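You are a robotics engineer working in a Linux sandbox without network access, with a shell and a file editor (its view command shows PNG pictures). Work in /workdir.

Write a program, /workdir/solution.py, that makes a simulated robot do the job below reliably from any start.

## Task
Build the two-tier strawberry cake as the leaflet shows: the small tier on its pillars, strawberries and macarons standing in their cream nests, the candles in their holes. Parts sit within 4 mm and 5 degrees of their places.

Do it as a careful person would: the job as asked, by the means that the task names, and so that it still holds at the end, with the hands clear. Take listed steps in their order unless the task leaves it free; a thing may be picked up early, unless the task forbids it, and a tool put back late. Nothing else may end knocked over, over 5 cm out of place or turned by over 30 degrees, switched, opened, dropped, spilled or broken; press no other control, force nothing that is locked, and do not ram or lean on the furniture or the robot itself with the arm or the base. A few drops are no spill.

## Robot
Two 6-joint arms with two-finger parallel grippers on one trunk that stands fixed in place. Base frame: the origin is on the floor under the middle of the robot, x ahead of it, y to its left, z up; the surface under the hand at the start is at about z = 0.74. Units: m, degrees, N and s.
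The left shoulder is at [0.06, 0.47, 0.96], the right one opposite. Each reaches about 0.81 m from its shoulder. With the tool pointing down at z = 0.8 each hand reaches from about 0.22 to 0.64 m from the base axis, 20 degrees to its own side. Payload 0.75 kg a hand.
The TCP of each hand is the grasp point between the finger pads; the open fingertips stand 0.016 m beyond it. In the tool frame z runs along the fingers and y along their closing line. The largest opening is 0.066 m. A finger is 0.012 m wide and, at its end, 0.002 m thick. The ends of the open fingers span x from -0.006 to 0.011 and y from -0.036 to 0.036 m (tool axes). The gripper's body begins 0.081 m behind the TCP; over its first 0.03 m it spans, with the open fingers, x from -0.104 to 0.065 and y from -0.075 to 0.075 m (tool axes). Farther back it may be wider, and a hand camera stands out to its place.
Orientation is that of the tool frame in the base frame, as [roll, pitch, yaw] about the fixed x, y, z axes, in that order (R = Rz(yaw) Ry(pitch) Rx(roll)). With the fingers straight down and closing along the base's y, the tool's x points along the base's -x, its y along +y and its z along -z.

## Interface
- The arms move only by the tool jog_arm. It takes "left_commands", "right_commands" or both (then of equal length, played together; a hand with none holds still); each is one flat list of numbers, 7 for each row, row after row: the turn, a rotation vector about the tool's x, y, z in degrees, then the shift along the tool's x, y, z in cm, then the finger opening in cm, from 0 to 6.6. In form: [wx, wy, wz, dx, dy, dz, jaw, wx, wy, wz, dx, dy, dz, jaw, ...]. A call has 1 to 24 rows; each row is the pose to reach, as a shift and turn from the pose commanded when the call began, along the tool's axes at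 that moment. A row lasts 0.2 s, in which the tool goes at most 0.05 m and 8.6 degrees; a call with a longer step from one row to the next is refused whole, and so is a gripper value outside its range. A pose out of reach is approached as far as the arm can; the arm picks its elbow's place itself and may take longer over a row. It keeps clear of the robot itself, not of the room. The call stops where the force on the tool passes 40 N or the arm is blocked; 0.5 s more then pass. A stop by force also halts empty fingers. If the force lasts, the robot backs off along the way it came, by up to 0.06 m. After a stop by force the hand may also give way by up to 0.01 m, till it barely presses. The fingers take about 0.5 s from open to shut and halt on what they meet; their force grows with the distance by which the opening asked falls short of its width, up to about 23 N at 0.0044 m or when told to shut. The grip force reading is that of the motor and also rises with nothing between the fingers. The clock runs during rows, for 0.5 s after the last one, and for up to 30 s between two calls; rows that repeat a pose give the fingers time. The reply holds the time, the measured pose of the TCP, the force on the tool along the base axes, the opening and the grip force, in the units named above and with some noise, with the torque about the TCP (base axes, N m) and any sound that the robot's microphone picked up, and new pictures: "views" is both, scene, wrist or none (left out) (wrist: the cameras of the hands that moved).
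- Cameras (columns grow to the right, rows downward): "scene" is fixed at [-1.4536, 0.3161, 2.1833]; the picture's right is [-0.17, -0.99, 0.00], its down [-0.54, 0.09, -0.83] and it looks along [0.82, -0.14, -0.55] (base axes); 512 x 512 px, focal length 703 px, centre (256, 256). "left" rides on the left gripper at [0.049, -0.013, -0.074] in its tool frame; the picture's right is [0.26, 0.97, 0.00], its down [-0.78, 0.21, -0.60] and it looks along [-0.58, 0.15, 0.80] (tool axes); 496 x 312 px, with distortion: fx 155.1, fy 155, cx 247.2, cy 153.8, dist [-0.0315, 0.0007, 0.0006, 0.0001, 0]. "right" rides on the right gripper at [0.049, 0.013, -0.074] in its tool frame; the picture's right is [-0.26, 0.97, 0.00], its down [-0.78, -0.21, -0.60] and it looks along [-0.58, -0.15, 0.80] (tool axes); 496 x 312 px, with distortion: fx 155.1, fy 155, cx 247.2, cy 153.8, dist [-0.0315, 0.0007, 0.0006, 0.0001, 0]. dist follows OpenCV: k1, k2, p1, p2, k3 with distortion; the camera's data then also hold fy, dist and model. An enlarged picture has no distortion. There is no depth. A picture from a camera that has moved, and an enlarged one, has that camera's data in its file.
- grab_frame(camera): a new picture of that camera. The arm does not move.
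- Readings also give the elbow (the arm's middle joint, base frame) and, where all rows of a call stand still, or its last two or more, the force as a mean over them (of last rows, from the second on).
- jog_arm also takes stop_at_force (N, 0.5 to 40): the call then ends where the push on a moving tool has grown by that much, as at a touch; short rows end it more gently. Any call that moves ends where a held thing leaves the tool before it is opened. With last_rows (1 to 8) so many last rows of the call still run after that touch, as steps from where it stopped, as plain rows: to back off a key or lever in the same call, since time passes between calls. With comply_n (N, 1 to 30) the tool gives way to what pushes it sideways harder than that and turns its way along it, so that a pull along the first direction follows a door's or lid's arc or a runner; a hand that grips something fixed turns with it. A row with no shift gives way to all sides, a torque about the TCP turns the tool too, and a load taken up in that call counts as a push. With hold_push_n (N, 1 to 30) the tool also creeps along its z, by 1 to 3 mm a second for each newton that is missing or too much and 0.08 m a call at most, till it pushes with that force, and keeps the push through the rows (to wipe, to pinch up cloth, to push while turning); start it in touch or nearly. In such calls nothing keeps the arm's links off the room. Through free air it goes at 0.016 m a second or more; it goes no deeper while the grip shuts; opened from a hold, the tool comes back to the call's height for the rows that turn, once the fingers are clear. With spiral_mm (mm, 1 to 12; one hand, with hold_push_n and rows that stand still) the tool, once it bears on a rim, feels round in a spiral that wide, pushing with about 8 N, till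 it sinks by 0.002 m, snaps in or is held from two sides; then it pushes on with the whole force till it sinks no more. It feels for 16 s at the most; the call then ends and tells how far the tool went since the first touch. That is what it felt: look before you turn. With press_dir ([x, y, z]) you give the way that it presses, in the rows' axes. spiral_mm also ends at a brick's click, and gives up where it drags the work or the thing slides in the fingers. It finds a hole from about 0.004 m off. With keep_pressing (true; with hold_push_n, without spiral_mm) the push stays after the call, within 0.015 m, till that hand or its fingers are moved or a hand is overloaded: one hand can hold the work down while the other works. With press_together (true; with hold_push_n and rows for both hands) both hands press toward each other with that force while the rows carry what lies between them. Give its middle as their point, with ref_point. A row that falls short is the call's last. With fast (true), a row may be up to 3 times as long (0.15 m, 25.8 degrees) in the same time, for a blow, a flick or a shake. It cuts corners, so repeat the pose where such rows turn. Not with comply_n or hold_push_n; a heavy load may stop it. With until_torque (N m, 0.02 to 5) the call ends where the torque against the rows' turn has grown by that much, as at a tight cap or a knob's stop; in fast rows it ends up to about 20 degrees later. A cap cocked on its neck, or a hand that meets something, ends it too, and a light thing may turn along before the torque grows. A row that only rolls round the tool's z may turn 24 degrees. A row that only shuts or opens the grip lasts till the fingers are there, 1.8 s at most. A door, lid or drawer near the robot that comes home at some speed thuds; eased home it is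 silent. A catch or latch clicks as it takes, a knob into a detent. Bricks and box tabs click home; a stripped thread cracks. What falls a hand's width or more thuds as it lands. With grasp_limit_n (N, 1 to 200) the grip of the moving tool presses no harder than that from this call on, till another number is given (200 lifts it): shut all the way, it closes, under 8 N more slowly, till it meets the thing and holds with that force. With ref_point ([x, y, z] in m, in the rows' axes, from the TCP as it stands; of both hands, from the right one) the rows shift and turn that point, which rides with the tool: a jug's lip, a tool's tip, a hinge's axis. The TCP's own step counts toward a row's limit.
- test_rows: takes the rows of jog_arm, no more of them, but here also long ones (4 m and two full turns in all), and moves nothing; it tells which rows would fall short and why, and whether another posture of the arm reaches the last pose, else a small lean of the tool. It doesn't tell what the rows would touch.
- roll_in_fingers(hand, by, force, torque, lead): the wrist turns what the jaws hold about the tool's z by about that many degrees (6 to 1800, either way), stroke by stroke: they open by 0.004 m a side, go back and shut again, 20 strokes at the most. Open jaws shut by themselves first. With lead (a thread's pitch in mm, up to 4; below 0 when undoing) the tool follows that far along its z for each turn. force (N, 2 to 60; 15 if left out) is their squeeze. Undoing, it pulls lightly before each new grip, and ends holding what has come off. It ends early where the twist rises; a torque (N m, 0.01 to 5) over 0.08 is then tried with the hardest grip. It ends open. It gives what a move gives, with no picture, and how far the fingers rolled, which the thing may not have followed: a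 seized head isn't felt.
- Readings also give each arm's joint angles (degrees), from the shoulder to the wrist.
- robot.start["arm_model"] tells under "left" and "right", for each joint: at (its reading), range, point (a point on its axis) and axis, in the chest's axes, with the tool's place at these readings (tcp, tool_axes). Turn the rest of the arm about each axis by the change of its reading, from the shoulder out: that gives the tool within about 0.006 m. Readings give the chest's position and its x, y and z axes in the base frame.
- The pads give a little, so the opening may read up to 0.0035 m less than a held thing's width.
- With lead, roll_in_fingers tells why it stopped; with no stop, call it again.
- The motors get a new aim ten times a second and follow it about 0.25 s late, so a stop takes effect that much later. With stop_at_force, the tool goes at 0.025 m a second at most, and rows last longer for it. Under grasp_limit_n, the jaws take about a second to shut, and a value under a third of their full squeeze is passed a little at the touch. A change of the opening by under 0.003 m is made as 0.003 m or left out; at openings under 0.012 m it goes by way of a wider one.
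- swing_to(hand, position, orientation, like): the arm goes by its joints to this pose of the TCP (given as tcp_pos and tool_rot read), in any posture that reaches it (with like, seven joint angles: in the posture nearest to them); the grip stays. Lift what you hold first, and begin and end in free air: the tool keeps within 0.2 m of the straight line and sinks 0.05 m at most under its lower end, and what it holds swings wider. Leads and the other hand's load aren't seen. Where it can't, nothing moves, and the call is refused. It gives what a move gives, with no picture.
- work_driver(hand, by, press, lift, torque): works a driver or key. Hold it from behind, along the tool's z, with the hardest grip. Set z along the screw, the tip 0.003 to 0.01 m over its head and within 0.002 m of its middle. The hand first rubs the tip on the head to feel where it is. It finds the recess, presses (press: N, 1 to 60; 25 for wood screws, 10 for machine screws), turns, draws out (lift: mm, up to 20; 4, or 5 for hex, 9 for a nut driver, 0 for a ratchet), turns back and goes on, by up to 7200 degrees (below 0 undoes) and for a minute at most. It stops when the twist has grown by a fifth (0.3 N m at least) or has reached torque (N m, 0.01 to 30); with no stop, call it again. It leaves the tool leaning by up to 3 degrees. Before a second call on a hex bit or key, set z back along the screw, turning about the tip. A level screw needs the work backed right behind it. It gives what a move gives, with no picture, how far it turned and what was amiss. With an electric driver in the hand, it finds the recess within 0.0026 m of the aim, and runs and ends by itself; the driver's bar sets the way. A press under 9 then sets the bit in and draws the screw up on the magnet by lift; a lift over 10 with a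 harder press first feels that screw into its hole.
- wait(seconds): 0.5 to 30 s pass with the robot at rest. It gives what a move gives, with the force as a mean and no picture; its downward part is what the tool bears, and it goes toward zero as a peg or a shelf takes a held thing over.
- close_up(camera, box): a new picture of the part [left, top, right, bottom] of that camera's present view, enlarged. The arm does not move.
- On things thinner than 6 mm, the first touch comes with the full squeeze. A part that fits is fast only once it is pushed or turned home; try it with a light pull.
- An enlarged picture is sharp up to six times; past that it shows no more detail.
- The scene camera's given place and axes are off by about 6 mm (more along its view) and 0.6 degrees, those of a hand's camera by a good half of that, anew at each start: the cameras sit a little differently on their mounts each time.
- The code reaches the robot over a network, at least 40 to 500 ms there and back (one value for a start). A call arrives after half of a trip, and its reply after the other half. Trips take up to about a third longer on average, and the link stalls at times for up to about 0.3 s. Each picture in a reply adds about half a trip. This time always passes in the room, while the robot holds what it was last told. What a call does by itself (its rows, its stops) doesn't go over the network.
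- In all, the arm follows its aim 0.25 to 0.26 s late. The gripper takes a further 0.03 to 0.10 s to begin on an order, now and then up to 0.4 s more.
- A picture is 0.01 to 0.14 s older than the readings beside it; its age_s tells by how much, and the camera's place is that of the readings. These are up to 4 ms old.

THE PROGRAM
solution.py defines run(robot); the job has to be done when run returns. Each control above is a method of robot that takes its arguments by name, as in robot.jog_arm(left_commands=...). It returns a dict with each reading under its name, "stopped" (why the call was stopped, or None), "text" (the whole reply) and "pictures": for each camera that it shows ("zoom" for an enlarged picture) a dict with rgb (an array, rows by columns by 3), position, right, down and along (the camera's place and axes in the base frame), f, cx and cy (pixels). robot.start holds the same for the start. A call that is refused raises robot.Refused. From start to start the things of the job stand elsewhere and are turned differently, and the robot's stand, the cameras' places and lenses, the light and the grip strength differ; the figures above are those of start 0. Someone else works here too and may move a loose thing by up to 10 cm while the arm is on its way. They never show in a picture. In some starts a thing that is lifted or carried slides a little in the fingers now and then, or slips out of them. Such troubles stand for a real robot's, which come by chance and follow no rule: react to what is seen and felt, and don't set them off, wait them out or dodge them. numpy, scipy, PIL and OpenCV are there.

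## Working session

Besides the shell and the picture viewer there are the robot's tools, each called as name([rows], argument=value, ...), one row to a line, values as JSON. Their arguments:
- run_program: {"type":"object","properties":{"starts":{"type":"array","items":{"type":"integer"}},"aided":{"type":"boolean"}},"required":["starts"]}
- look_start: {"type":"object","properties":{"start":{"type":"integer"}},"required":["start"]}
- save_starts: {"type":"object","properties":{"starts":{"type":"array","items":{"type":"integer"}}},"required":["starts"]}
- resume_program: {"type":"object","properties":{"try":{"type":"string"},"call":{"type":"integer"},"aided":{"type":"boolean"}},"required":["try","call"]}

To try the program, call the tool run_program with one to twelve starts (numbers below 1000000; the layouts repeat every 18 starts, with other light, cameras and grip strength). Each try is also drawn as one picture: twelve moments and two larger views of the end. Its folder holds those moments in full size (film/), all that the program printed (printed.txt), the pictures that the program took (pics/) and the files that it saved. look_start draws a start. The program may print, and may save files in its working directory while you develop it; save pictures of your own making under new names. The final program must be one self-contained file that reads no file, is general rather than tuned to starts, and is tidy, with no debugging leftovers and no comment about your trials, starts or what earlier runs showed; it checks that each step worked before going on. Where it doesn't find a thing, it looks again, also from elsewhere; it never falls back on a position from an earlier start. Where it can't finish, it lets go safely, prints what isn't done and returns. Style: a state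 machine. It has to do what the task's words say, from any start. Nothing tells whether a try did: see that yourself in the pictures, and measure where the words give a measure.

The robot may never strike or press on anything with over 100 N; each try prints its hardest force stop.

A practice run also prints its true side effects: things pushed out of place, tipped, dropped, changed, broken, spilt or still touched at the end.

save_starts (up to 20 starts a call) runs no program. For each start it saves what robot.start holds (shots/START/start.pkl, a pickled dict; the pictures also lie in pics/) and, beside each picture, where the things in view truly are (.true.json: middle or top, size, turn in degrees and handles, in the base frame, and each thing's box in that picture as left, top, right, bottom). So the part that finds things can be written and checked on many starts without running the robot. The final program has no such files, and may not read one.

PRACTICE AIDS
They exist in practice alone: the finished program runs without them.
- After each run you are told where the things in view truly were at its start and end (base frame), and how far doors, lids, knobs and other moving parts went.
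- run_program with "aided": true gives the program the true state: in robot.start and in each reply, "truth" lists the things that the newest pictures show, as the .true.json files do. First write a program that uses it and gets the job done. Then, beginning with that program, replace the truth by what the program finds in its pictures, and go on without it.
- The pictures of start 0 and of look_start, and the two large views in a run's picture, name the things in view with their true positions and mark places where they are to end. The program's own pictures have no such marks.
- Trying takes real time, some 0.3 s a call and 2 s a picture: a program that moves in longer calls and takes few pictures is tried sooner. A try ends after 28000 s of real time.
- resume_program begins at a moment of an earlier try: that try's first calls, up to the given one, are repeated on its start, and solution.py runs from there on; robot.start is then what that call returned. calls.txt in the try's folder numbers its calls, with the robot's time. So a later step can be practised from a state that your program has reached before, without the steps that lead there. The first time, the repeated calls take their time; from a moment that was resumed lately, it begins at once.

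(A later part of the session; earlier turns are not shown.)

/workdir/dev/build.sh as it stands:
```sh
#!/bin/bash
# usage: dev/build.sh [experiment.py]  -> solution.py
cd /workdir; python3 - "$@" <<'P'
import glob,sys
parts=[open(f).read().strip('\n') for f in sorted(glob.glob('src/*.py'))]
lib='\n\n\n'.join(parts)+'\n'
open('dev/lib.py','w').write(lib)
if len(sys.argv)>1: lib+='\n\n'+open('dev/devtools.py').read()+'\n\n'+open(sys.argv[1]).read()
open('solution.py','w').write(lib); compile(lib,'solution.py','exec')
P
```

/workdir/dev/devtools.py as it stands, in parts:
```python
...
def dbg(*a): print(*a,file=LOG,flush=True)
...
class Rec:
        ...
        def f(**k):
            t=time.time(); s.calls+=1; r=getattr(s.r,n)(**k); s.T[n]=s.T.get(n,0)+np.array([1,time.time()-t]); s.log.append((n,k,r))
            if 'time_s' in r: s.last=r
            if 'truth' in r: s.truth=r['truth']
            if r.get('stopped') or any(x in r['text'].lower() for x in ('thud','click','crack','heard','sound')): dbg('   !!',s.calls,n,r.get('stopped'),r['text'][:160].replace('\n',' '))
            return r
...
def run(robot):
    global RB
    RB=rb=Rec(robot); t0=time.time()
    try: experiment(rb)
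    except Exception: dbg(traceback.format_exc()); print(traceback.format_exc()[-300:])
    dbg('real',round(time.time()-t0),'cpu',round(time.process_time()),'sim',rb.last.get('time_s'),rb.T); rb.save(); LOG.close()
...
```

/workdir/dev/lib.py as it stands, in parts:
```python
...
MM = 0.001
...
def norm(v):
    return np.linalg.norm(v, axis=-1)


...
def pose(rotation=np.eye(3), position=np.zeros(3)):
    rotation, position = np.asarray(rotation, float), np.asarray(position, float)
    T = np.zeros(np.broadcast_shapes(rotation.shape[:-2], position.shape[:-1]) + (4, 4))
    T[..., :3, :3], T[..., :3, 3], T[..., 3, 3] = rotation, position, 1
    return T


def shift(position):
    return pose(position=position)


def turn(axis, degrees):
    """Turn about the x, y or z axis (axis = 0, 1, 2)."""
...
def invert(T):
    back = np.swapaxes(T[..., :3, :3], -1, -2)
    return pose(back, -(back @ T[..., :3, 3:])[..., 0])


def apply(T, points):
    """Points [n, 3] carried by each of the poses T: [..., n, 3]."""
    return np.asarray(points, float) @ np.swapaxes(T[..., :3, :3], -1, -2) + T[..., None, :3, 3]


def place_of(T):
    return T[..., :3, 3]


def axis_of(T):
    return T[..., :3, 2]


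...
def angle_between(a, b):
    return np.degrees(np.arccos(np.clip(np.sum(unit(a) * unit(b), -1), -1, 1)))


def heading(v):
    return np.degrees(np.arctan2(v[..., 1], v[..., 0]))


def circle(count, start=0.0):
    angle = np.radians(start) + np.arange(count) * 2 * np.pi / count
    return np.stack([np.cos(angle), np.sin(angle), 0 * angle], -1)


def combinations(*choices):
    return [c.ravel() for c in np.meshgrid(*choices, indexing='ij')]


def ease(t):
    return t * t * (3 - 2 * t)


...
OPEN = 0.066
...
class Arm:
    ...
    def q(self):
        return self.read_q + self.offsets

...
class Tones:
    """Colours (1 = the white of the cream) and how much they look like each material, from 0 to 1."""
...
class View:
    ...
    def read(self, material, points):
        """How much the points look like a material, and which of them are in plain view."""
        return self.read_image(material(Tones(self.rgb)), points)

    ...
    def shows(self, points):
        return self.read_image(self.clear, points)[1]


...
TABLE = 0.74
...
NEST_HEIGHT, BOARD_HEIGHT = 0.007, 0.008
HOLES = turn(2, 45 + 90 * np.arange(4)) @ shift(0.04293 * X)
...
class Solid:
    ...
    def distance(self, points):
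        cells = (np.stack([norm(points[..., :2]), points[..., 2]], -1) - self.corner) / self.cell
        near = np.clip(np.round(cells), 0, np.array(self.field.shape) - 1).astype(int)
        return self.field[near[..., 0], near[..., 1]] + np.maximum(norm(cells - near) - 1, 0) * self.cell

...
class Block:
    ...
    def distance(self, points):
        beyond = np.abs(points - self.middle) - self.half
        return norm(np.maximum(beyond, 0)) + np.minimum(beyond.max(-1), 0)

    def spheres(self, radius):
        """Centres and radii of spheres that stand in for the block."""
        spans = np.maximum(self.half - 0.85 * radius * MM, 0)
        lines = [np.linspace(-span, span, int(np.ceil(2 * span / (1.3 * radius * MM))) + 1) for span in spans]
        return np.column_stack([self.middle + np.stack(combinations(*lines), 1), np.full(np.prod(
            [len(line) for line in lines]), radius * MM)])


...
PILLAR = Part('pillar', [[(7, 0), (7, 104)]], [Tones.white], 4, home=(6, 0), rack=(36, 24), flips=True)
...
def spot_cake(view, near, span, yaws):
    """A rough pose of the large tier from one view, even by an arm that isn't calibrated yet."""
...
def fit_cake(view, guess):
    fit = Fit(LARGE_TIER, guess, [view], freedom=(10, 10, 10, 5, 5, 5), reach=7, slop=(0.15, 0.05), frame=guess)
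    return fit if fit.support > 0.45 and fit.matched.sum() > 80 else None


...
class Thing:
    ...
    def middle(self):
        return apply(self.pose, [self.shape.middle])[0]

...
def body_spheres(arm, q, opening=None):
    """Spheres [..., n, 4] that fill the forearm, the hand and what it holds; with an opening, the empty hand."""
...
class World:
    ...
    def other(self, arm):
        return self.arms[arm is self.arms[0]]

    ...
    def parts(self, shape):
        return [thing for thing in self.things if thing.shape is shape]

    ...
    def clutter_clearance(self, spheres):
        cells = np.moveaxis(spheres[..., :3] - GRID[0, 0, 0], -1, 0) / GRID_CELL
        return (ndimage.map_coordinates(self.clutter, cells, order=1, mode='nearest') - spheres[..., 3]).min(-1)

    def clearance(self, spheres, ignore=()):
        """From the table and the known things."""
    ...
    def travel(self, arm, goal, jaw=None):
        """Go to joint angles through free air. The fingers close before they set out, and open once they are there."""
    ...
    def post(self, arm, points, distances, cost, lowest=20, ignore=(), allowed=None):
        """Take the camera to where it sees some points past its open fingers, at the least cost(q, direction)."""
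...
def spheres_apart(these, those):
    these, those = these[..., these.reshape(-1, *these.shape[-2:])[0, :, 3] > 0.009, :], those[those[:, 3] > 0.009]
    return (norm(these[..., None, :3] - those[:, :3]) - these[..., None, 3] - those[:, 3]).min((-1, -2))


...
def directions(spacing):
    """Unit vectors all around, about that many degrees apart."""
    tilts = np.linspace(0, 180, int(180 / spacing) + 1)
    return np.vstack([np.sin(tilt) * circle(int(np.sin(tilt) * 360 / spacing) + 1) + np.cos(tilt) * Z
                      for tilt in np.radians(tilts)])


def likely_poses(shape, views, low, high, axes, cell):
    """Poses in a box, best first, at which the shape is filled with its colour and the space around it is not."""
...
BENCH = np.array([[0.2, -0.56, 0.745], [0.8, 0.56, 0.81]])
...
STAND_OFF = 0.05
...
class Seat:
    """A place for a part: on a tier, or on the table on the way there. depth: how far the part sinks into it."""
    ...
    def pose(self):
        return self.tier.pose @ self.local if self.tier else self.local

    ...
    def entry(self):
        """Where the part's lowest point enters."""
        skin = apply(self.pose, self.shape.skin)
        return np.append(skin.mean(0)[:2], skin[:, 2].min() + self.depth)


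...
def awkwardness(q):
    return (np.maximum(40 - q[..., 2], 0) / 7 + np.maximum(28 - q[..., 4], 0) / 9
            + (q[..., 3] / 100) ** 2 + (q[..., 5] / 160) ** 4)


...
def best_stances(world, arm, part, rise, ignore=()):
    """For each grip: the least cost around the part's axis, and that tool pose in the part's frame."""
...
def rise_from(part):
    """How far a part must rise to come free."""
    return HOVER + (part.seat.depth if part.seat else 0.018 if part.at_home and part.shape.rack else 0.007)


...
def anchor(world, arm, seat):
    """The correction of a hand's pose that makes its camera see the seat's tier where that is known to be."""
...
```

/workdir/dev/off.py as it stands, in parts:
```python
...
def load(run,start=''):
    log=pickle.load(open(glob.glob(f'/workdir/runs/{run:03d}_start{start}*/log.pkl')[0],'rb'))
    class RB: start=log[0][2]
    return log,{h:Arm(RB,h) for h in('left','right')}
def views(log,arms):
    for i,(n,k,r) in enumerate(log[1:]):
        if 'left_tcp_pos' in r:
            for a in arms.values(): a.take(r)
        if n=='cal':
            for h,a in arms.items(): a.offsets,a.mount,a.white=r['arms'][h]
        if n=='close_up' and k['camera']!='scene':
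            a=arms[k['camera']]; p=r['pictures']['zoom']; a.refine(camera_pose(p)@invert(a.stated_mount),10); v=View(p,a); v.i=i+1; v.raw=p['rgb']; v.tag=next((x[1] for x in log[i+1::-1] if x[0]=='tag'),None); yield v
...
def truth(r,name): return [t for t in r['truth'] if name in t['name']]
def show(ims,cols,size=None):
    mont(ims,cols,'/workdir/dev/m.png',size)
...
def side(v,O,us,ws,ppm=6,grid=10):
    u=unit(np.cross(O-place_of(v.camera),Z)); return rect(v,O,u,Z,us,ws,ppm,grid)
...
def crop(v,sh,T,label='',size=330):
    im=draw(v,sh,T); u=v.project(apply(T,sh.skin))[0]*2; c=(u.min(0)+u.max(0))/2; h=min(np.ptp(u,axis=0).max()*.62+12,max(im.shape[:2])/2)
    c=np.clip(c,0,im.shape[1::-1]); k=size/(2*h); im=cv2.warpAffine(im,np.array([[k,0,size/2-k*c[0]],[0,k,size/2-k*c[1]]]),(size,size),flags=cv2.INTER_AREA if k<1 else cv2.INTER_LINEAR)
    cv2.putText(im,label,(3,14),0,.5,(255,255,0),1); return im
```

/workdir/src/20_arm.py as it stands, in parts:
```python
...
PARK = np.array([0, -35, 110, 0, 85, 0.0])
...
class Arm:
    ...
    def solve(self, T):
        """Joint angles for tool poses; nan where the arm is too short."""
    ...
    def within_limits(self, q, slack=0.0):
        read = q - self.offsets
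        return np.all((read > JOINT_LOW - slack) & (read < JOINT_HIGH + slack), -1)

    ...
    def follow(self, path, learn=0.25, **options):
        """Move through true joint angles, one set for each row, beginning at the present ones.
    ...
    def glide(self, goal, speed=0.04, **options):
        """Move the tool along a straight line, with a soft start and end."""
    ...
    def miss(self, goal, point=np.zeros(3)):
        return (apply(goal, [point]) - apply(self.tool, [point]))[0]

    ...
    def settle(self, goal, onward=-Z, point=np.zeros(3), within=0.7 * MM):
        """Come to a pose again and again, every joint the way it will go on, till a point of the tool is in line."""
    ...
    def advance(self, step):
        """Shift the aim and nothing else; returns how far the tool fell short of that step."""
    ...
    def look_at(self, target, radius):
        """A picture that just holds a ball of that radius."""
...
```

```bash
cd /workdir; python3 - <<'E'
import sys; sys.path.insert(0,'dev'); from sub import sub
sub('40','= 0.074, 0.1089','= 0.076, 0.1089')
sub('40','[(130, -74), (130, -66)], [(117, -66), (117, -58)], [(110, -58), (110, 0)]','[(130, -76), (130, -66)], [(117, -66), (117, -56)], [(110, -56), (110, 0)]')
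sub('70','PILLAR_DEPTH = 0.048','PILLAR_DEPTH = 0.05')
sub('55','''        """The least clearance of an arm in free air: also from clutter, the other arm and what may have been moved."""''','''        """An arm's clearances [4, ...]: from known things, clutter, the other arm, and what may have been moved."""''')
sub('55','''        return np.min([self.clearance(spheres), self.clutter_clearance(spheres),
                       (spheres[..., 2] - spheres[..., 3]).min(-1) - TABLE - 0.045,
                       spheres_apart(spheres, body_spheres(other, other.q)) - 0.03], 0)''','''        return np.array([self.clearance(spheres), self.clutter_clearance(spheres),
                         spheres_apart(spheres, body_spheres(other, other.q)) - 0.03,
                         (spheres[..., 2] - spheres[..., 3]).min(-1) - TABLE - 0.045])''')
sub('55','''            wanted = np.minimum(np.minimum(ends[0] + 0.15 * run, ends[1] + 0.15 * (run[-1] - run)), 0.028)
            spare = (self.room(arm, way) - wanted).min()
''','''            wanted = np.minimum(np.minimum(ends[:, :1] + 0.15 * run, ends[:, 1:] + 0.15 * (run[-1] - run)), 0.028)
            room = self.room(arm, way)
            touches = np.any(room[:2].min(1) < np.minimum(ends[:2].min(1) - 0.002, 0.008))
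            spare = ((room - wanted).min(1) * [1, 1, 1, 0.4]).min() - touches
''')
sub('55','if best[0] < -0.012:','if best[0] < -0.02:')
sub('55','(self.room(arm, q[batch], OPEN) > 0.02)','(self.room(arm, q[batch], OPEN).min(0) > 0.02)')
sub('80','''    floor = seat.entry[2] if seat.depth > 0.01 else 0
''','''    floor = seat.entry[2] + MM
''')
sub('80','(3, 0.8, 3, 1.2, 6, 1.2)','(3, 0.8, 3, 1.2, 3, 1.2)')
E
dev/build.sh; cd dev; cat >> off.py <<'E'
import lib as _lib, types
def restore(run,start,name):
    class U(pickle.Unpickler):
        def persistent_load(s,k): return None if k=='RB' else eval(k,vars(_lib))
    return U(open(glob.glob(f'/workdir/runs/{run:03d}_start{start}*/cp_{name}.pkl')[0],'rb')).load()[1]
def cmap(w,k=4):
    H=(w.clutter<0).sum(2); im=cv2.resize(cv2.applyColorMap(np.clip(H*15,0,255).astype(np.uint8),cv2.COLORMAP_JET)[::-1,::-1],None,fx=k,fy=k,interpolation=cv2.INTER_NEAREST)
    for th in w.things[3:]: cv2.circle(im,(int((.755-th.middle[1])*k*100),int((.945-th.middle[0])*k*100)),int(getattr(th.shape,'radius',.003)*k*100),(255,255,255),1)
    return im
E
cat > t9.py <<'E'
from off import *
show([cmap(restore(27,s,'pillar')) for s in (0,3,5,9)],2)
w=restore(27,5,'pillar'); p=[p for p in w.parts(PILLAR) if not p.seat][0]; print(p.at_home,p.middle,axis_of(p.pose),[ (q.middle*1000).round() for q in w.parts(PILLAR)])
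for a in w.arms:
    print(best_stances(w,a,p,rise_from(p))[0].min(), best_stances(w,a,Thing(PILLAR,w.cake.pose@HOLES[2]@shift(-.05*Z)),.064)[0].min())
E
python3 t9.py; grep "^pillar" ../runs/027_start5/dbg.txt
```

```text
False [ 0.67 -0.    0.8 ] [ 0.07  0.98 -0.16] [array([568., -87., 818.]), array([569., -26., 818.]), array([508., -25., 818.]), array([673.,  -2., 801.])]
inf 0.009194337804069539
inf 0.00014740346073137362
pillar [(True, [667.0, -342.0, 797.0]), (True, [666.0, -290.0, 796.0]), (True, [660.0, -397.0, 800.0]), (False, [673.0, -2.0, 801.0])]
```

View /workdir/dev/m.png

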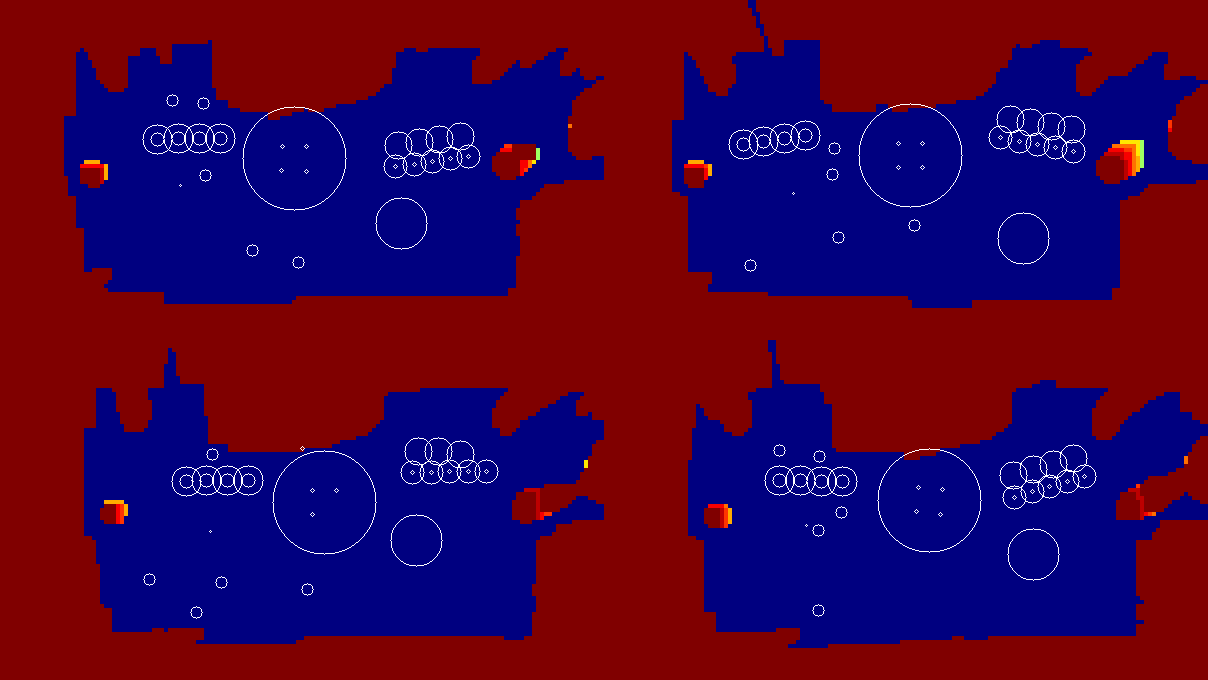

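```bash
cd /workdir/dev; cat > t9.py <<'E'
from t3 import *
log,arms=load(27,5); vs=[v for v in views(log,arms) if v.tag][:34]
w=restore(27,5,'survey'); w.things=[t for t in w.things if t.shape is not PILLAR and t.shape is not PILLAR.rack]
T=shift([.669,-.446,.744])
P=likely_poses(PILLAR,vs,*BENCH,np.vstack([Z,directions(14)]),.005); M=apply(P,[PILLAR.middle])[:,0]; d=norm(M-[.669,-.446,.797]); print(len(P),np.argmax(d<.015),d.min())
ims=[]
for v in vs:
    if v.shows(apply(T,PILLAR.skin)).mean()>.3:
        ims.append(crop(v,PILLAR,T,'%.2f'%v.read(Tones.white,apply(T,np.outer(np.linspace(.03,.1,8),Z)))[0].mean(),260))
show(ims,6)
E
python3 t9.py
```

```text
3991 689 0.002027296726598549
```

View /workdir/dev/m.png

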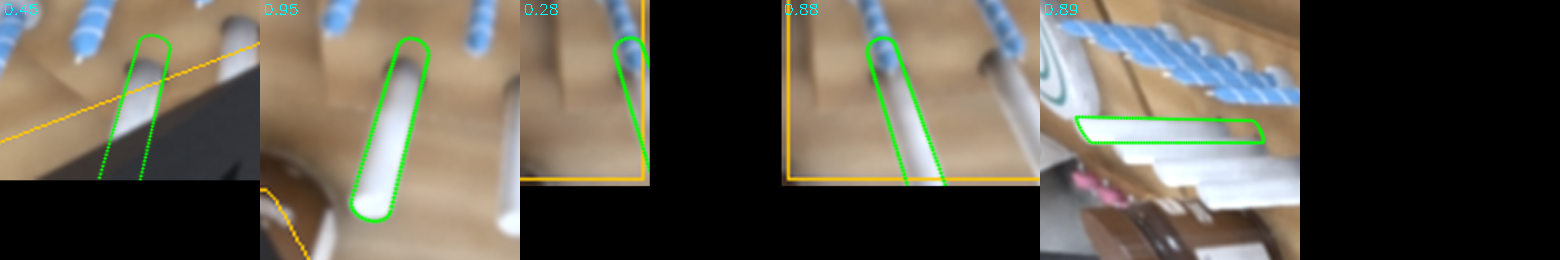

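```bash
cd /workdir; cat > src/82_turning.py <<'E'
# ---------------------------------------------------------------------------
# Turning the large tier a little by its board, to bring its far nest within reach
# ---------------------------------------------------------------------------

FINGERTIP = np.array([0.004, 0, 0.016])
RIM = 0.1245            # where the fingertip presses on the board
PIVOT = 0.06            # the board then swings about a point this far beyond its middle


def swing_of(cake, bearing, angles):
    """How the cake moves as a fingertip at that bearing draws its board round by the angles."""
    pivot = place_of(cake) - PIVOT * circle(1, bearing)[0]
    return shift(pivot) @ turn(2, angles) @ shift(-pivot)


def drag_stance(world, arm, bearing, angle):
    """The cost and the best pose of the shut hand with its tip on the board, for a drag by that angle."""
    tip = np.append(place_of(world.cake.pose)[:2], TABLE + BOARD_HEIGHT) + RIM * circle(1, bearing)[0]
    toward, tilt, roll = combinations(bearing + 180 + np.arange(-60, 61, 10), np.arange(20, 56, 5), np.arange(0, 360, 30))
    tools = shift(tip) @ turn(2, toward) @ turn(1, 180 - tilt) @ turn(2, roll) @ shift(-FINGERTIP)
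    swings = swing_of(world.cake.pose, bearing, np.linspace(0, angle, 4))
    q = arm.solve(np.concatenate([[shift(STAND_OFF * Z)], swings, [shift(STAND_OFF * Z) @ swings[-1]]])[:, None] @ tools)
    good = np.all(arm.within_limits(q) & (np.abs(q - q[0]).max(-1) < 45), 0)
    if not good.any():
        return np.inf, None
    spheres = body_spheres(arm, q[:, good], 0.0)
    raised = spheres[..., spheres[1, ..., 2].min(0) > TABLE + BOARD_HEIGHT + 0.008, :]
    gaps = np.min([world.clearance(raised, ignore=[world.cake]).min(0), world.clutter_clearance(spheres).min(0),
                   (world.cake.distance(raised[1, ..., :3]) - raised[1, ..., 3]).min(-1)], 0)
    costs = (awkwardness(q[:, good]).max(0) + np.maximum(12 - gaps / MM, 0) ** 2 / 20 + tilt[good] / 30
             + np.where(gaps > 0.003, 0, np.inf))
    return costs.min(), tools[good][np.argmin(costs)]
E
cat > dev/e2.py <<'E'
def experiment(rb):
    s={(0.545,0.018):0,(0.536,-0.054):5,(0.545,-0.058):9}[tuple(truth(rb.start,'large')[0]['centre'][:2])]
    w=restore(f'027_start{s}','strawberry'); arm=w.arms[0]; w.travel(w.arms[1],PARK); cake=w.cake
    def st(): t=truth(rb.truth,'large'); return t and (t[0]['centre'],t[0]['yaw'])
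    for press in {0:(3,9),5:(5,14),9:(7,20)}[s]:
        ang=22 if press<8 else -15
        c,b,tool=min(((*drag_stance(w,arm,b,ang),b) for b in (70,80,90,100,110)),key=lambda o:o[0]+abs(o[2]-90)/30); b,tool=tool,b
        dbg('stance',c,b,angle_between(axis_of(tool),-Z),heading(axis_of(tool)))
        w.travel(arm,arm.solve(shift(STAND_OFF*Z)@tool),0.001)
        corr=anchor(w,arm,Seat(PILLAR,cake,turn(2,b)@shift(.1*X),0)); tool=invert(corr)@tool
        h=shift(.01*Z)@tool; arm.glide(h); arm.settle(h,point=FINGERTIP)
        for k in range(4): sh=arm.advance(-(10+press)/4*MM*Z); dbg('down',sh*1000,arm.miss(tool,FINGERTIP)*1000,arm.force)
        path=shift(-press*MM*Z)@swing_of(cake.pose,b,ang*ease(np.linspace(0,1,22)))@tool
        arm.follow(arm.solve(path),learn=0); dbg('dragged',arm.miss(path[-1],FINGERTIP)*1000,arm.force,st())
        arm.glide(shift(STAND_OFF*Z)@arm.tool); guess=swing_of(cake.pose,b,ang)@cake.pose
        w.post(arm,place_of(guess),(.22,.3),lambda q,side:norm(q-arm.q)/200-side[:,2],lowest=50,ignore=w.things)
        v=arm.look_at(place_of(guess),.15); f=fit_cake(v,spot_cake(v,place_of(guess),.05,heading(cake.pose[:3,0])+np.arange(-30,31,3)))
        m=f.pose@invert(cake.pose); dbg('moved',f.support,(place_of(f.pose)-place_of(cake.pose))*1000,heading(m[:3,0]),'want',(place_of(guess)-place_of(cake.pose))*1000,st())
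        for t in w.things:
            if t.seat: t.pose=m@t.pose
        cake.pose=f.pose
E
dev/build.sh dev/e2.py; grep "CP strawberry" runs/027_start{0,5,9}/dbg.txt
```

```text
runs/027_start0/dbg.txt:CP strawberry 390
runs/027_start5/dbg.txt:CP strawberry 384
runs/027_start9/dbg.txt:CP strawberry 394
```

```bash
cd /workdir; ls; wc -l src/*.py dev/*.py; cat dev/build.sh; cat dev/e2.py; cat src/82_turning.py
```

```text
dev
pics
runs
shots
solution.py
src
start0
   111 src/10_geometry.py
   240 src/20_arm.py
   187 src/30_vision.py
   189 src/40_shapes.py
   127 src/50_calibration.py
   179 src/55_world.py
   137 src/60_search.py
    75 src/65_looking.py
   152 src/70_planning.py
   200 src/80_handling.py
    32 src/82_turning.py
   134 dev/base.py
    57 dev/devtools.py
    22 dev/e1.py
    21 dev/e2.py
     7 dev/f.py
    49 dev/fing.py
    86 dev/fit.py
    21 dev/fit2.py
    30 dev/fit3.py
    31 dev/fit4.py
    21 dev/fric.py
    33 dev/id.py
    11 dev/id2.py
    16 dev/kin0.py
  1649 dev/lib.py
  1585 dev/lib_old.py
    16 dev/mk.py
    15 dev/mont.py
    65 dev/off.py
    26 dev/s.py
     4 dev/sub.py
    13 dev/sum.py
    11 dev/sum2.py
    13 dev/t.py
    29 dev/t2.py
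    32 dev/t3.py
    34 dev/t4.py
    10 dev/t5.py
    24 dev/t6.py
    14 dev/t7.py
    18 dev/t8.py
    10 dev/t9.py
     7 dev/tr.py
  5743 total
#!/bin/bash
# usage: dev/build.sh [experiment.py]  -> solution.py
cd /workdir; python3 - "$@" <<'P'
import glob,sys
parts=[open(f).read().strip('\n') for f in sorted(glob.glob('src/*.py'))]
lib='\n\n\n'.join(parts)+'\n'
open('dev/lib.py','w').write(lib)
if len(sys.argv)>1: lib+='\n\n'+open('dev/devtools.py').read()+'\n\n'+open(sys.argv[1]).read()
open('solution.py','w').write(lib); compile(lib,'solution.py','exec')
P
def experiment(rb):
    s={(0.545,0.018):0,(0.536,-0.054):5,(0.545,-0.058):9}[tuple(truth(rb.start,'large')[0]['centre'][:2])]
    w=restore(f'027_start{s}','strawberry'); arm=w.arms[0]; w.travel(w.arms[1],PARK); cake=w.cake
    def st(): t=truth(rb.truth,'large'); return t and (t[0]['centre'],t[0]['yaw'])
    for press in {0:(3,9),5:(5,14),9:(7,20)}[s]:
        ang=22 if press<8 else -15
        c,b,tool=min(((*drag_stance(w,arm,b,ang),b) for b in (70,80,90,100,110)),key=lambda o:o[0]+abs(o[2]-90)/30); b,tool=tool,b
        dbg('stance',c,b,angle_between(axis_of(tool),-Z),heading(axis_of(tool)))
        w.travel(arm,arm.solve(shift(STAND_OFF*Z)@tool),0.001)
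        corr=anchor(w,arm,Seat(PILLAR,cake,turn(2,b)@shift(.1*X),0)); tool=invert(corr)@tool
        h=shift(.01*Z)@tool; arm.glide(h); arm.settle(h,point=FINGERTIP)
        for k in range(4): sh=arm.advance(-(10+press)/4*MM*Z); dbg('down',sh*1000,arm.miss(tool,FINGERTIP)*1000,arm.force)
        path=shift(-press*MM*Z)@swing_of(cake.pose,b,ang*ease(np.linspace(0,1,22)))@tool
        arm.follow(arm.solve(path),learn=0); dbg('dragged',arm.miss(path[-1],FINGERTIP)*1000,arm.force,st())
        arm.glide(shift(STAND_OFF*Z)@arm.tool); guess=swing_of(cake.pose,b,ang)@cake.pose
        w.post(arm,place_of(guess),(.22,.3),lambda q,side:norm(q-arm.q)/200-side[:,2],lowest=50,ignore=w.things)
        v=arm.look_at(place_of(guess),.15); f=fit_cake(v,spot_cake(v,place_of(guess),.05,heading(cake.pose[:3,0])+np.arange(-30,31,3)))
        m=f.pose@invert(cake.pose); dbg('moved',f.support,(place_of(f.pose)-place_of(cake.pose))*1000,heading(m[:3,0]),'want',(place_of(guess)-place_of(cake.pose))*1000,st())
        for t in w.things:
            if t.seat: t.pose=m@t.pose
        cake.pose=f.pose
# ---------------------------------------------------------------------------
# Turning the large tier a little by its board, to bring its far nest within reach
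# ---------------------------------------------------------------------------

FINGERTIP = np.array([0.004, 0, 0.016])
RIM = 0.1245            # where the fingertip presses on the board
PIVOT = 0.06            # the board then swings about a point this far beyond its middle


def swing_of(cake, bearing, angles):
    """How the cake moves as a fingertip at that bearing draws its board round by the angles."""
    pivot = place_of(cake) - PIVOT * circle(1, bearing)[0]
    return shift(pivot) @ turn(2, angles) @ shift(-pivot)


def drag_stance(world, arm, bearing, angle):
    """The cost and the best pose of the shut hand with its tip on the board, for a drag by that angle."""
    tip = np.append(place_of(world.cake.pose)[:2], TABLE + BOARD_HEIGHT) + RIM * circle(1, bearing)[0]
    toward, tilt, roll = combinations(bearing + 180 + np.arange(-60, 61, 10), np.arange(20, 56, 5), np.arange(0, 360, 30))
    tools = shift(tip) @ turn(2, toward) @ turn(1, 180 - tilt) @ turn(2, roll) @ shift(-FINGERTIP)
    swings = swing_of(world.cake.pose, bearing, np.linspace(0, angle, 4))
    q = arm.solve(np.concatenate([[shift(STAND_OFF * Z)], swings, [shift(STAND_OFF * Z) @ swings[-1]]])[:, None] @ tools)
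    good = np.all(arm.within_limits(q) & (np.abs(q - q[0]).max(-1) < 45), 0)
    if not good.any():
        return np.inf, None
    spheres = body_spheres(arm, q[:, good], 0.0)
    raised = spheres[..., spheres[1, ..., 2].min(0) > TABLE + BOARD_HEIGHT + 0.008, :]
    gaps = np.min([world.clearance(raised, ignore=[world.cake]).min(0), world.clutter_clearance(spheres).min(0),
                   (world.cake.distance(raised[1, ..., :3]) - raised[1, ..., 3]).min(-1)], 0)
    costs = (awkwardness(q[:, good]).max(0) + np.maximum(12 - gaps / MM, 0) ** 2 / 20 + tilt[good] / 30
             + np.where(gaps > 0.003, 0, np.inf))
    return costs.min(), tools[good][np.argmin(costs)]
```

```bash
cd /workdir; cat src/10_geometry.py src/20_arm.py
```

```text
import copy

import cv2
import numpy as np
from scipy import ndimage
from scipy.optimize import least_squares
from scipy.spatial.transform import Rotation

X, Y, Z = np.eye(3)
MM = 0.001


class Trouble(Exception):
    """A step did not work; the state machine decides how to go on."""


# ---------------------------------------------------------------------------
# Poses (4 x 4 matrices; metres and degrees; most helpers work on stacks)
# ---------------------------------------------------------------------------

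def norm(v):
    return np.linalg.norm(v, axis=-1)


def unit(v):
    return v / np.maximum(norm(v), 1e-12)[..., None]


def pose(rotation=np.eye(3), position=np.zeros(3)):
    rotation, position = np.asarray(rotation, float), np.asarray(position, float)
    T = np.zeros(np.broadcast_shapes(rotation.shape[:-2], position.shape[:-1]) + (4, 4))
    T[..., :3, :3], T[..., :3, 3], T[..., 3, 3] = rotation, position, 1
    return T


def shift(position):
    return pose(position=position)


def turn(axis, degrees):
    """Turn about the x, y or z axis (axis = 0, 1, 2)."""
    angle = np.radians(degrees)
    i, j = (axis + 1) % 3, (axis + 2) % 3
    T = np.zeros(np.shape(angle) + (4, 4))
    T[..., axis, axis] = T[..., 3, 3] = 1
    T[..., i, i] = T[..., j, j] = np.cos(angle)
    T[..., j, i], T[..., i, j] = np.sin(angle), -np.sin(angle)
    return T


def invert(T):
    back = np.swapaxes(T[..., :3, :3], -1, -2)
    return pose(back, -(back @ T[..., :3, 3:])[..., 0])


def apply(T, points):
    """Points [n, 3] carried by each of the poses T: [..., n, 3]."""
    return np.asarray(points, float) @ np.swapaxes(T[..., :3, :3], -1, -2) + T[..., None, :3, 3]


def place_of(T):
    return T[..., :3, 3]


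def axis_of(T):
    return T[..., :3, 2]


def nudge(x):
    """Pose from a shift in mm and a rotation vector in degrees."""
    x = np.asarray(x, float)
    return pose(Rotation.from_rotvec(x[..., 3:], degrees=True).as_matrix(), x[..., :3] * MM)


def as_nudge(T):
    turned = Rotation.from_matrix(T[..., :3, :3]).as_rotvec(degrees=True)
    return np.concatenate([place_of(T) / MM, turned], -1)


def blend(A, B, t):
    """Poses on the straight way from A to B."""
    return A @ nudge(np.multiply.outer(t, as_nudge(invert(A) @ B)))


def frame_along(axis, position=np.zeros(3)):
    """A frame whose z is the axis and whose y is level."""
    axis = unit(np.asarray(axis, float))
    side = np.cross(Z, axis)
    side = unit(np.where(norm(side)[..., None] < 1e-6, Y, side))
    return pose(np.stack([np.cross(side, axis), side, axis], -1), position)


def angle_between(a, b):
    return np.degrees(np.arccos(np.clip(np.sum(unit(a) * unit(b), -1), -1, 1)))


def heading(v):
    return np.degrees(np.arctan2(v[..., 1], v[..., 0]))


def circle(count, start=0.0):
    angle = np.radians(start) + np.arange(count) * 2 * np.pi / count
    return np.stack([np.cos(angle), np.sin(angle), 0 * angle], -1)


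def combinations(*choices):
    return [c.ravel() for c in np.meshgrid(*choices, indexing='ij')]


def ease(t):
    return t * t * (3 - 2 * t)
# ---------------------------------------------------------------------------
# The arms: kinematics, and motion that makes up for sag and joint friction
# ---------------------------------------------------------------------------

UPPER_ARM = np.array([0.0595, 0, 0.3])
FOREARM = 0.3
WRIST_TO_TCP = 0.1998
JOINT_LOW = np.array([-120, -70, 25, -165, 9, -167.0])
JOINT_HIGH = np.array([120, 66, 160, 165, 120, 167.0])
PARK = np.array([0, -35, 110, 0, 85, 0.0])
OPEN = 0.066
SAG = np.array([0, 0.18, 0.22, 1.1, 0.6, 0])             # degrees per N m of weight
FRICTION = np.array([0.28, 0.66, 0.3, 0.1, 0.1, 0.1])   # half the dead band, degrees
RUN_UP = np.array([0.6, 1.1, 0.6, 0.4, 0.6, 0.4])       # a detour long enough to free every joint


class Arm:
    """One arm. Poses and joints are true ones: the readings plus calibrated offsets."""

    def __init__(self, robot, name):
        self.robot, self.name = robot, name
        self.side = 1 if name == 'left' else -1
        self.shoulder = np.array([0.06, 0.47 * self.side, 0.96])
        self.offsets = np.zeros(6)
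        self.load = (0.0, np.zeros(3))          # mass and its place in the tool frame
        self.held = self.grip = None            # the thing in the fingers and its pose in the tool frame
        self.take(robot.start)
        self.stated_mount = invert(self.read_pose) @ camera_pose(robot.start['pictures'][name])
        self.mount = self.stated_mount
        self.lens = robot.start['pictures'][name]
        self.white = np.full(3, 190.0)          # how this camera sees white
        self.jaw = self.width
        self.bias = np.zeros(6)                 # what the model of the sag misses
        self.forget_aim()

    # Kinematics

    def links(self, q):
        """The frames of the six joints and of the tool."""
        q, s = np.asarray(q, float), self.side
        steps = [shift(self.shoulder) @ turn(2, -s * q[..., 0]), turn(1, q[..., 1]),
                 shift(UPPER_ARM) @ turn(1, q[..., 2]), shift(FOREARM * Z) @ turn(2, -s * q[..., 3]),
                 turn(1, q[..., 4]), turn(2, -s * q[..., 5]), shift(WRIST_TO_TCP * Z)]
        frames = steps[:1]
        for step in steps[1:]:
            frames.append(frames[-1] @ step)
        return frames

    def forward(self, q):
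        return self.links(q)[-1]

    def solve(self, T):
        """Joint angles for tool poses; nan where the arm is too short."""
        s, upper = self.side, norm(UPPER_ARM)
        wrist = place_of(T) - WRIST_TO_TCP * axis_of(T) - self.shoulder
        cosine = (norm(wrist) ** 2 - upper ** 2 - FOREARM ** 2) / (2 * upper * FOREARM)
        bend = np.arccos(np.where(np.abs(cosine) <= 1, cosine, np.nan))
        kink = np.arctan2(UPPER_ARM[0], UPPER_ARM[2])
        lean = (np.arctan2(norm(wrist[..., :2]), wrist[..., 2]) - kink
                - np.arctan2(FOREARM * np.sin(bend), upper + FOREARM * np.cos(bend)))
        M = invert(turn(2, heading(wrist)) @ turn(1, np.degrees(lean + bend + kink))) @ T
        return np.degrees(np.stack([
            -s * np.arctan2(wrist[..., 1], wrist[..., 0]), lean, bend + kink,
            -s * np.arctan2(M[..., 1, 2], M[..., 0, 2]), np.arccos(np.clip(M[..., 2, 2], -1, 1)),
            -s * np.arctan2(M[..., 2, 1], -M[..., 2, 0])], -1))

    def within_limits(self, q, slack=0.0):
        read = q - self.offsets
        return np.all((read > JOINT_LOW - slack) & (read < JOINT_HIGH + slack), -1)

    def weight_torques(self, q):
        frames = self.links(q)
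        masses = [(1, 0.8, 0.65 * UPPER_ARM), (2, 0.32, 0.105 * Z), (3, 0.41, -0.06 * Z), (4, 0.12, 0.045 * Z),
                  (5, 0.55, [-0.01, 0, 0.11]), (6, *self.load)]
        torques = np.zeros(np.shape(q))
        for j in range(1, 6):
            axis = frames[j][..., :3, 1] if j in (1, 2, 4) else -self.side * axis_of(frames[j])
            for link, mass, at in masses:
                if link >= j:
                    lever = place_of(frames[link] @ shift(at)) - place_of(frames[j])
                    torques[..., j] += np.sum(np.cross(lever, -9.81 * mass * Z) * axis, -1)
        return torques

    @property
    def q(self):
        return self.read_q + self.offsets

    @property
    def tool(self):
        return self.forward(self.q)

    # Talking to the robot

    def take(self, reply):
        """Keep a reply's readings. The joint angles come rounded; the tool's place refines them."""
        turned = Rotation.from_euler('xyz', reply[self.name + '_tool_rot'], degrees=True)
        self.read_pose = pose(turned.as_matrix(), reply[self.name + '_tcp_pos'])
        self.width = reply[self.name + '_gripper_width']
        self.force = np.array(reply[self.name + '_ft_force'])
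        self.read_q = np.delete(np.array(reply[self.name + '_joint angles'], float), 2)
        self.refine(self.read_pose, turn_weight=1)

    def refine(self, tool, turn_weight):
        weights = np.repeat([1.0, turn_weight], 3)
        here = invert(self.forward(self.read_q))
        slopes = as_nudge(here @ self.forward(self.read_q + 0.01 * np.eye(6))).T / 0.01 * weights[:, None]
        miss = as_nudge(here @ tool) * weights
        self.read_q = self.read_q + np.linalg.solve(slopes.T @ slopes + np.eye(6), slopes.T @ miss)

    def lead(self, read_q):
        """How far the aims must lead the joints to hold them there without the help of friction."""
        return self.bias - SAG * self.weight_torques(read_q)

    def forget_aim(self):
        """The robot has set its own aim (at the start or at a stop): take it to be where the arm is."""
        self.aim = self.read_q + self.lead(self.read_q)
        self.aim_known = False
        self.sense = np.zeros(6)                # which way each joint was last pulled against its friction

    def renew_aim(self):
        """In free air: give the robot an absolute aim, since rows only count from the last one."""
        aim = self.read_q + self.lead(self.read_q)
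        T = self.forward(aim)
        angles = Rotation.from_matrix(T[:3, :3]).as_euler('xyz', degrees=True)
        try:
            self.take(self.robot.swing_to(hand=self.name, position=place_of(T).tolist(),
                                          orientation=angles.tolist(), like=np.insert(aim, 2, 0).tolist()))
        except self.robot.Refused:
            return
        self.aim, self.aim_known = aim, True

    def send(self, aims, **options):
        """Play joint aims as rows; raises Trouble where the robot ends the call early."""
        aims = list(aims)
        while aims:
            rows, begin = [], self.forward(self.aim)
            while aims and len(rows) < 24:
                step = as_nudge(invert(self.forward(self.aim)) @ self.forward(aims[0]))
                size = max(norm(step[:3]) / 47, norm(step[3:]) / 8.2) / (3 if options.get('fast') else 1)
                self.aim = aims.pop(0) if size <= 1 else self.aim + (aims[0] - self.aim) / np.ceil(size + 0.1)
                row = as_nudge(invert(begin) @ self.forward(self.aim))
                rows.append([*row[3:], *row[:3] / 10, float(np.clip(self.jaw * 100, 0, 6.6))])
            try:
                reply = self.robot.jog_arm(**{self.name + '_commands': np.ravel(rows).tolist()}, **options)
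            except self.robot.Refused as refusal:
                self.forget_aim()
                raise Trouble(f'the {self.name} arm refused a move: {refusal}')
            self.take(reply)
            if reply['stopped'] or 'out of reach' in reply['text']:
                self.forget_aim()
                raise Trouble(f"the {self.name} arm stopped: {reply['stopped'] or 'out of reach'}")

    def follow(self, path, learn=0.25, **options):
        """Move through true joint angles, one set for each row, beginning at the present ones.

        A joint's aim leads it by the friction band while it moves; the last miss refines the model.
        """
        path = np.asarray(path) - self.offsets
        speed = np.diff(path, axis=0)
        direction = np.clip(30 * speed / np.maximum(np.abs(speed).max(0), 1e-9), -1, 1)
        moves = np.abs(speed).sum(0) > 0.12
        direction = np.vstack([direction[:1] / 2, direction, direction[-1:]]) * moves
        path = np.vstack([path, path[-1]])
        self.send(path + self.lead(path) + FRICTION * direction, **options)
        self.sense = direction[-1]
        self.bias += learn * (np.abs(direction[-1]) > 0.3) * np.clip(path[-1] - self.read_q, -0.8, 0.8)

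    def swing(self, goal):
        """Move straight in joint space."""
        way = self.forward(np.linspace(self.q, goal, 21))
        steps = as_nudge(invert(way[:-1]) @ way[1:])
        rows = max(norm(steps[:, :3]).max() * 20 / 45, norm(steps[:, 3:]).max() * 20 / 11,
                   np.abs(goal - self.q).max() / 11)
        self.follow(self.q + np.outer(ease(np.linspace(0, 1, int(rows) + 5)), goal - self.q), learn=0.1, fast=True)

    def glide(self, goal, speed=0.04, **options):
        """Move the tool along a straight line, with a soft start and end."""
        step = as_nudge(invert(self.tool) @ goal)
        rows = max(norm(step[:3]) * MM / speed / 0.2, norm(step[3:]) / 3, np.sqrt(3 * norm(step[:3])))
        path = self.solve(blend(self.tool, goal, ease(np.linspace(0, 1, int(rows) + 3))))
        if not self.within_limits(path, slack=3.5).all() or np.abs(np.diff(path, axis=0)).max() > 25:
            raise Trouble(f'the {self.name} arm cannot follow that line')
        self.follow(path, **options)

    def miss(self, goal, point=np.zeros(3)):
        return (apply(goal, [point]) - apply(self.tool, [point]))[0]

    def is_primed(self, onward):
        """Whether the joints would take the tool straight on, with none of them left behind by its friction."""
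        step = self.solve(shift(0.02 * onward) @ self.tool) - self.q
        lag = np.clip(step, -FRICTION * (1 + self.sense), FRICTION * (1 - self.sense))
        return norm(self.miss(self.forward(self.q + lag))) < 1.2 * MM

    def settle(self, goal, onward=-Z, point=np.zeros(3), within=0.7 * MM):
        """Come to a pose again and again, every joint the way it will go on, till a point of the tool is in line."""
        q = self.solve(goal)
        run_up = np.where(self.solve(shift(10 * MM * onward) @ goal) > q, -RUN_UP, RUN_UP)
        for learn in (0.8, 0.6, 0.5, 0.4, 0.3, 0.3):
            if norm(np.cross(self.miss(goal, point), onward)) < within and self.is_primed(onward):
                return
            self.follow(np.vstack([np.linspace(self.q, q + run_up, 4),
                                   q + np.outer(np.linspace(1, 0, 9)[1:] ** 1.6, run_up)]), learn=learn)
            within += 0.05 * MM

    def advance(self, step):
        """Shift the aim and nothing else; returns how far the tool fell short of that step."""
        before = self.tool
        shares = ease(np.linspace(0, 1, int(np.sqrt(3 * norm(step) / MM)) + 2))
        path = self.solve(shift(np.outer(np.append(shares[1:], 1), step)) @ before) - self.q
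        if not self.within_limits(path + self.q, slack=4).all():
            raise Trouble(f'the {self.name} arm is at the end of its reach')
        sag = self.lead(self.read_q + path) - self.lead(self.read_q)
        self.send(self.aim + path + sag)
        return norm(step) - (place_of(self.tool) - place_of(before)) @ unit(step)

    def set_jaw(self, opening, force=None):
        self.jaw = opening
        self.send([self.aim] * 3, **({} if force is None else {'grasp_limit_n': force}))

    def look(self, box=(0, 0, 496, 312)):
        """An enlarged picture, with the true pose of the camera."""
        picture = self.robot.close_up(camera=self.name, box=[int(b) for b in box])['pictures']['zoom']
        self.refine(camera_pose(picture) @ invert(self.stated_mount), turn_weight=10)
        return View(picture, self)

    def look_at(self, target, radius):
        """A picture that just holds a ball of that radius."""
        camera, lens = self.tool @ self.mount, self.lens
        seen = apply(invert(camera) @ frame_along(target - place_of(camera), target), radius * circle(12))
        flat = seen[:, :2] / np.maximum(seen[:, 2:], 0.02)
        flat /= 1 - lens.get('dist', [0])[0] * np.sum(flat ** 2, 1, keepdims=True)
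        pixels, frame = flat * lens['f'] + [lens['cx'], lens['cy']], np.array(lens['rgb'].shape[1::-1])
        size = frame * np.clip((np.ptp(pixels, axis=0) / frame).max(), 1 / 6, 1)
        corner = np.clip((pixels.min(0) + pixels.max(0) - size) / 2, 0, frame - size)
        return self.look([*corner, *(corner + size)])


def camera_pose(picture):
    u, _, v = np.linalg.svd(np.stack([picture['right'], picture['down'], picture['along']], 1))
    return pose(u @ v, picture['position'])
```

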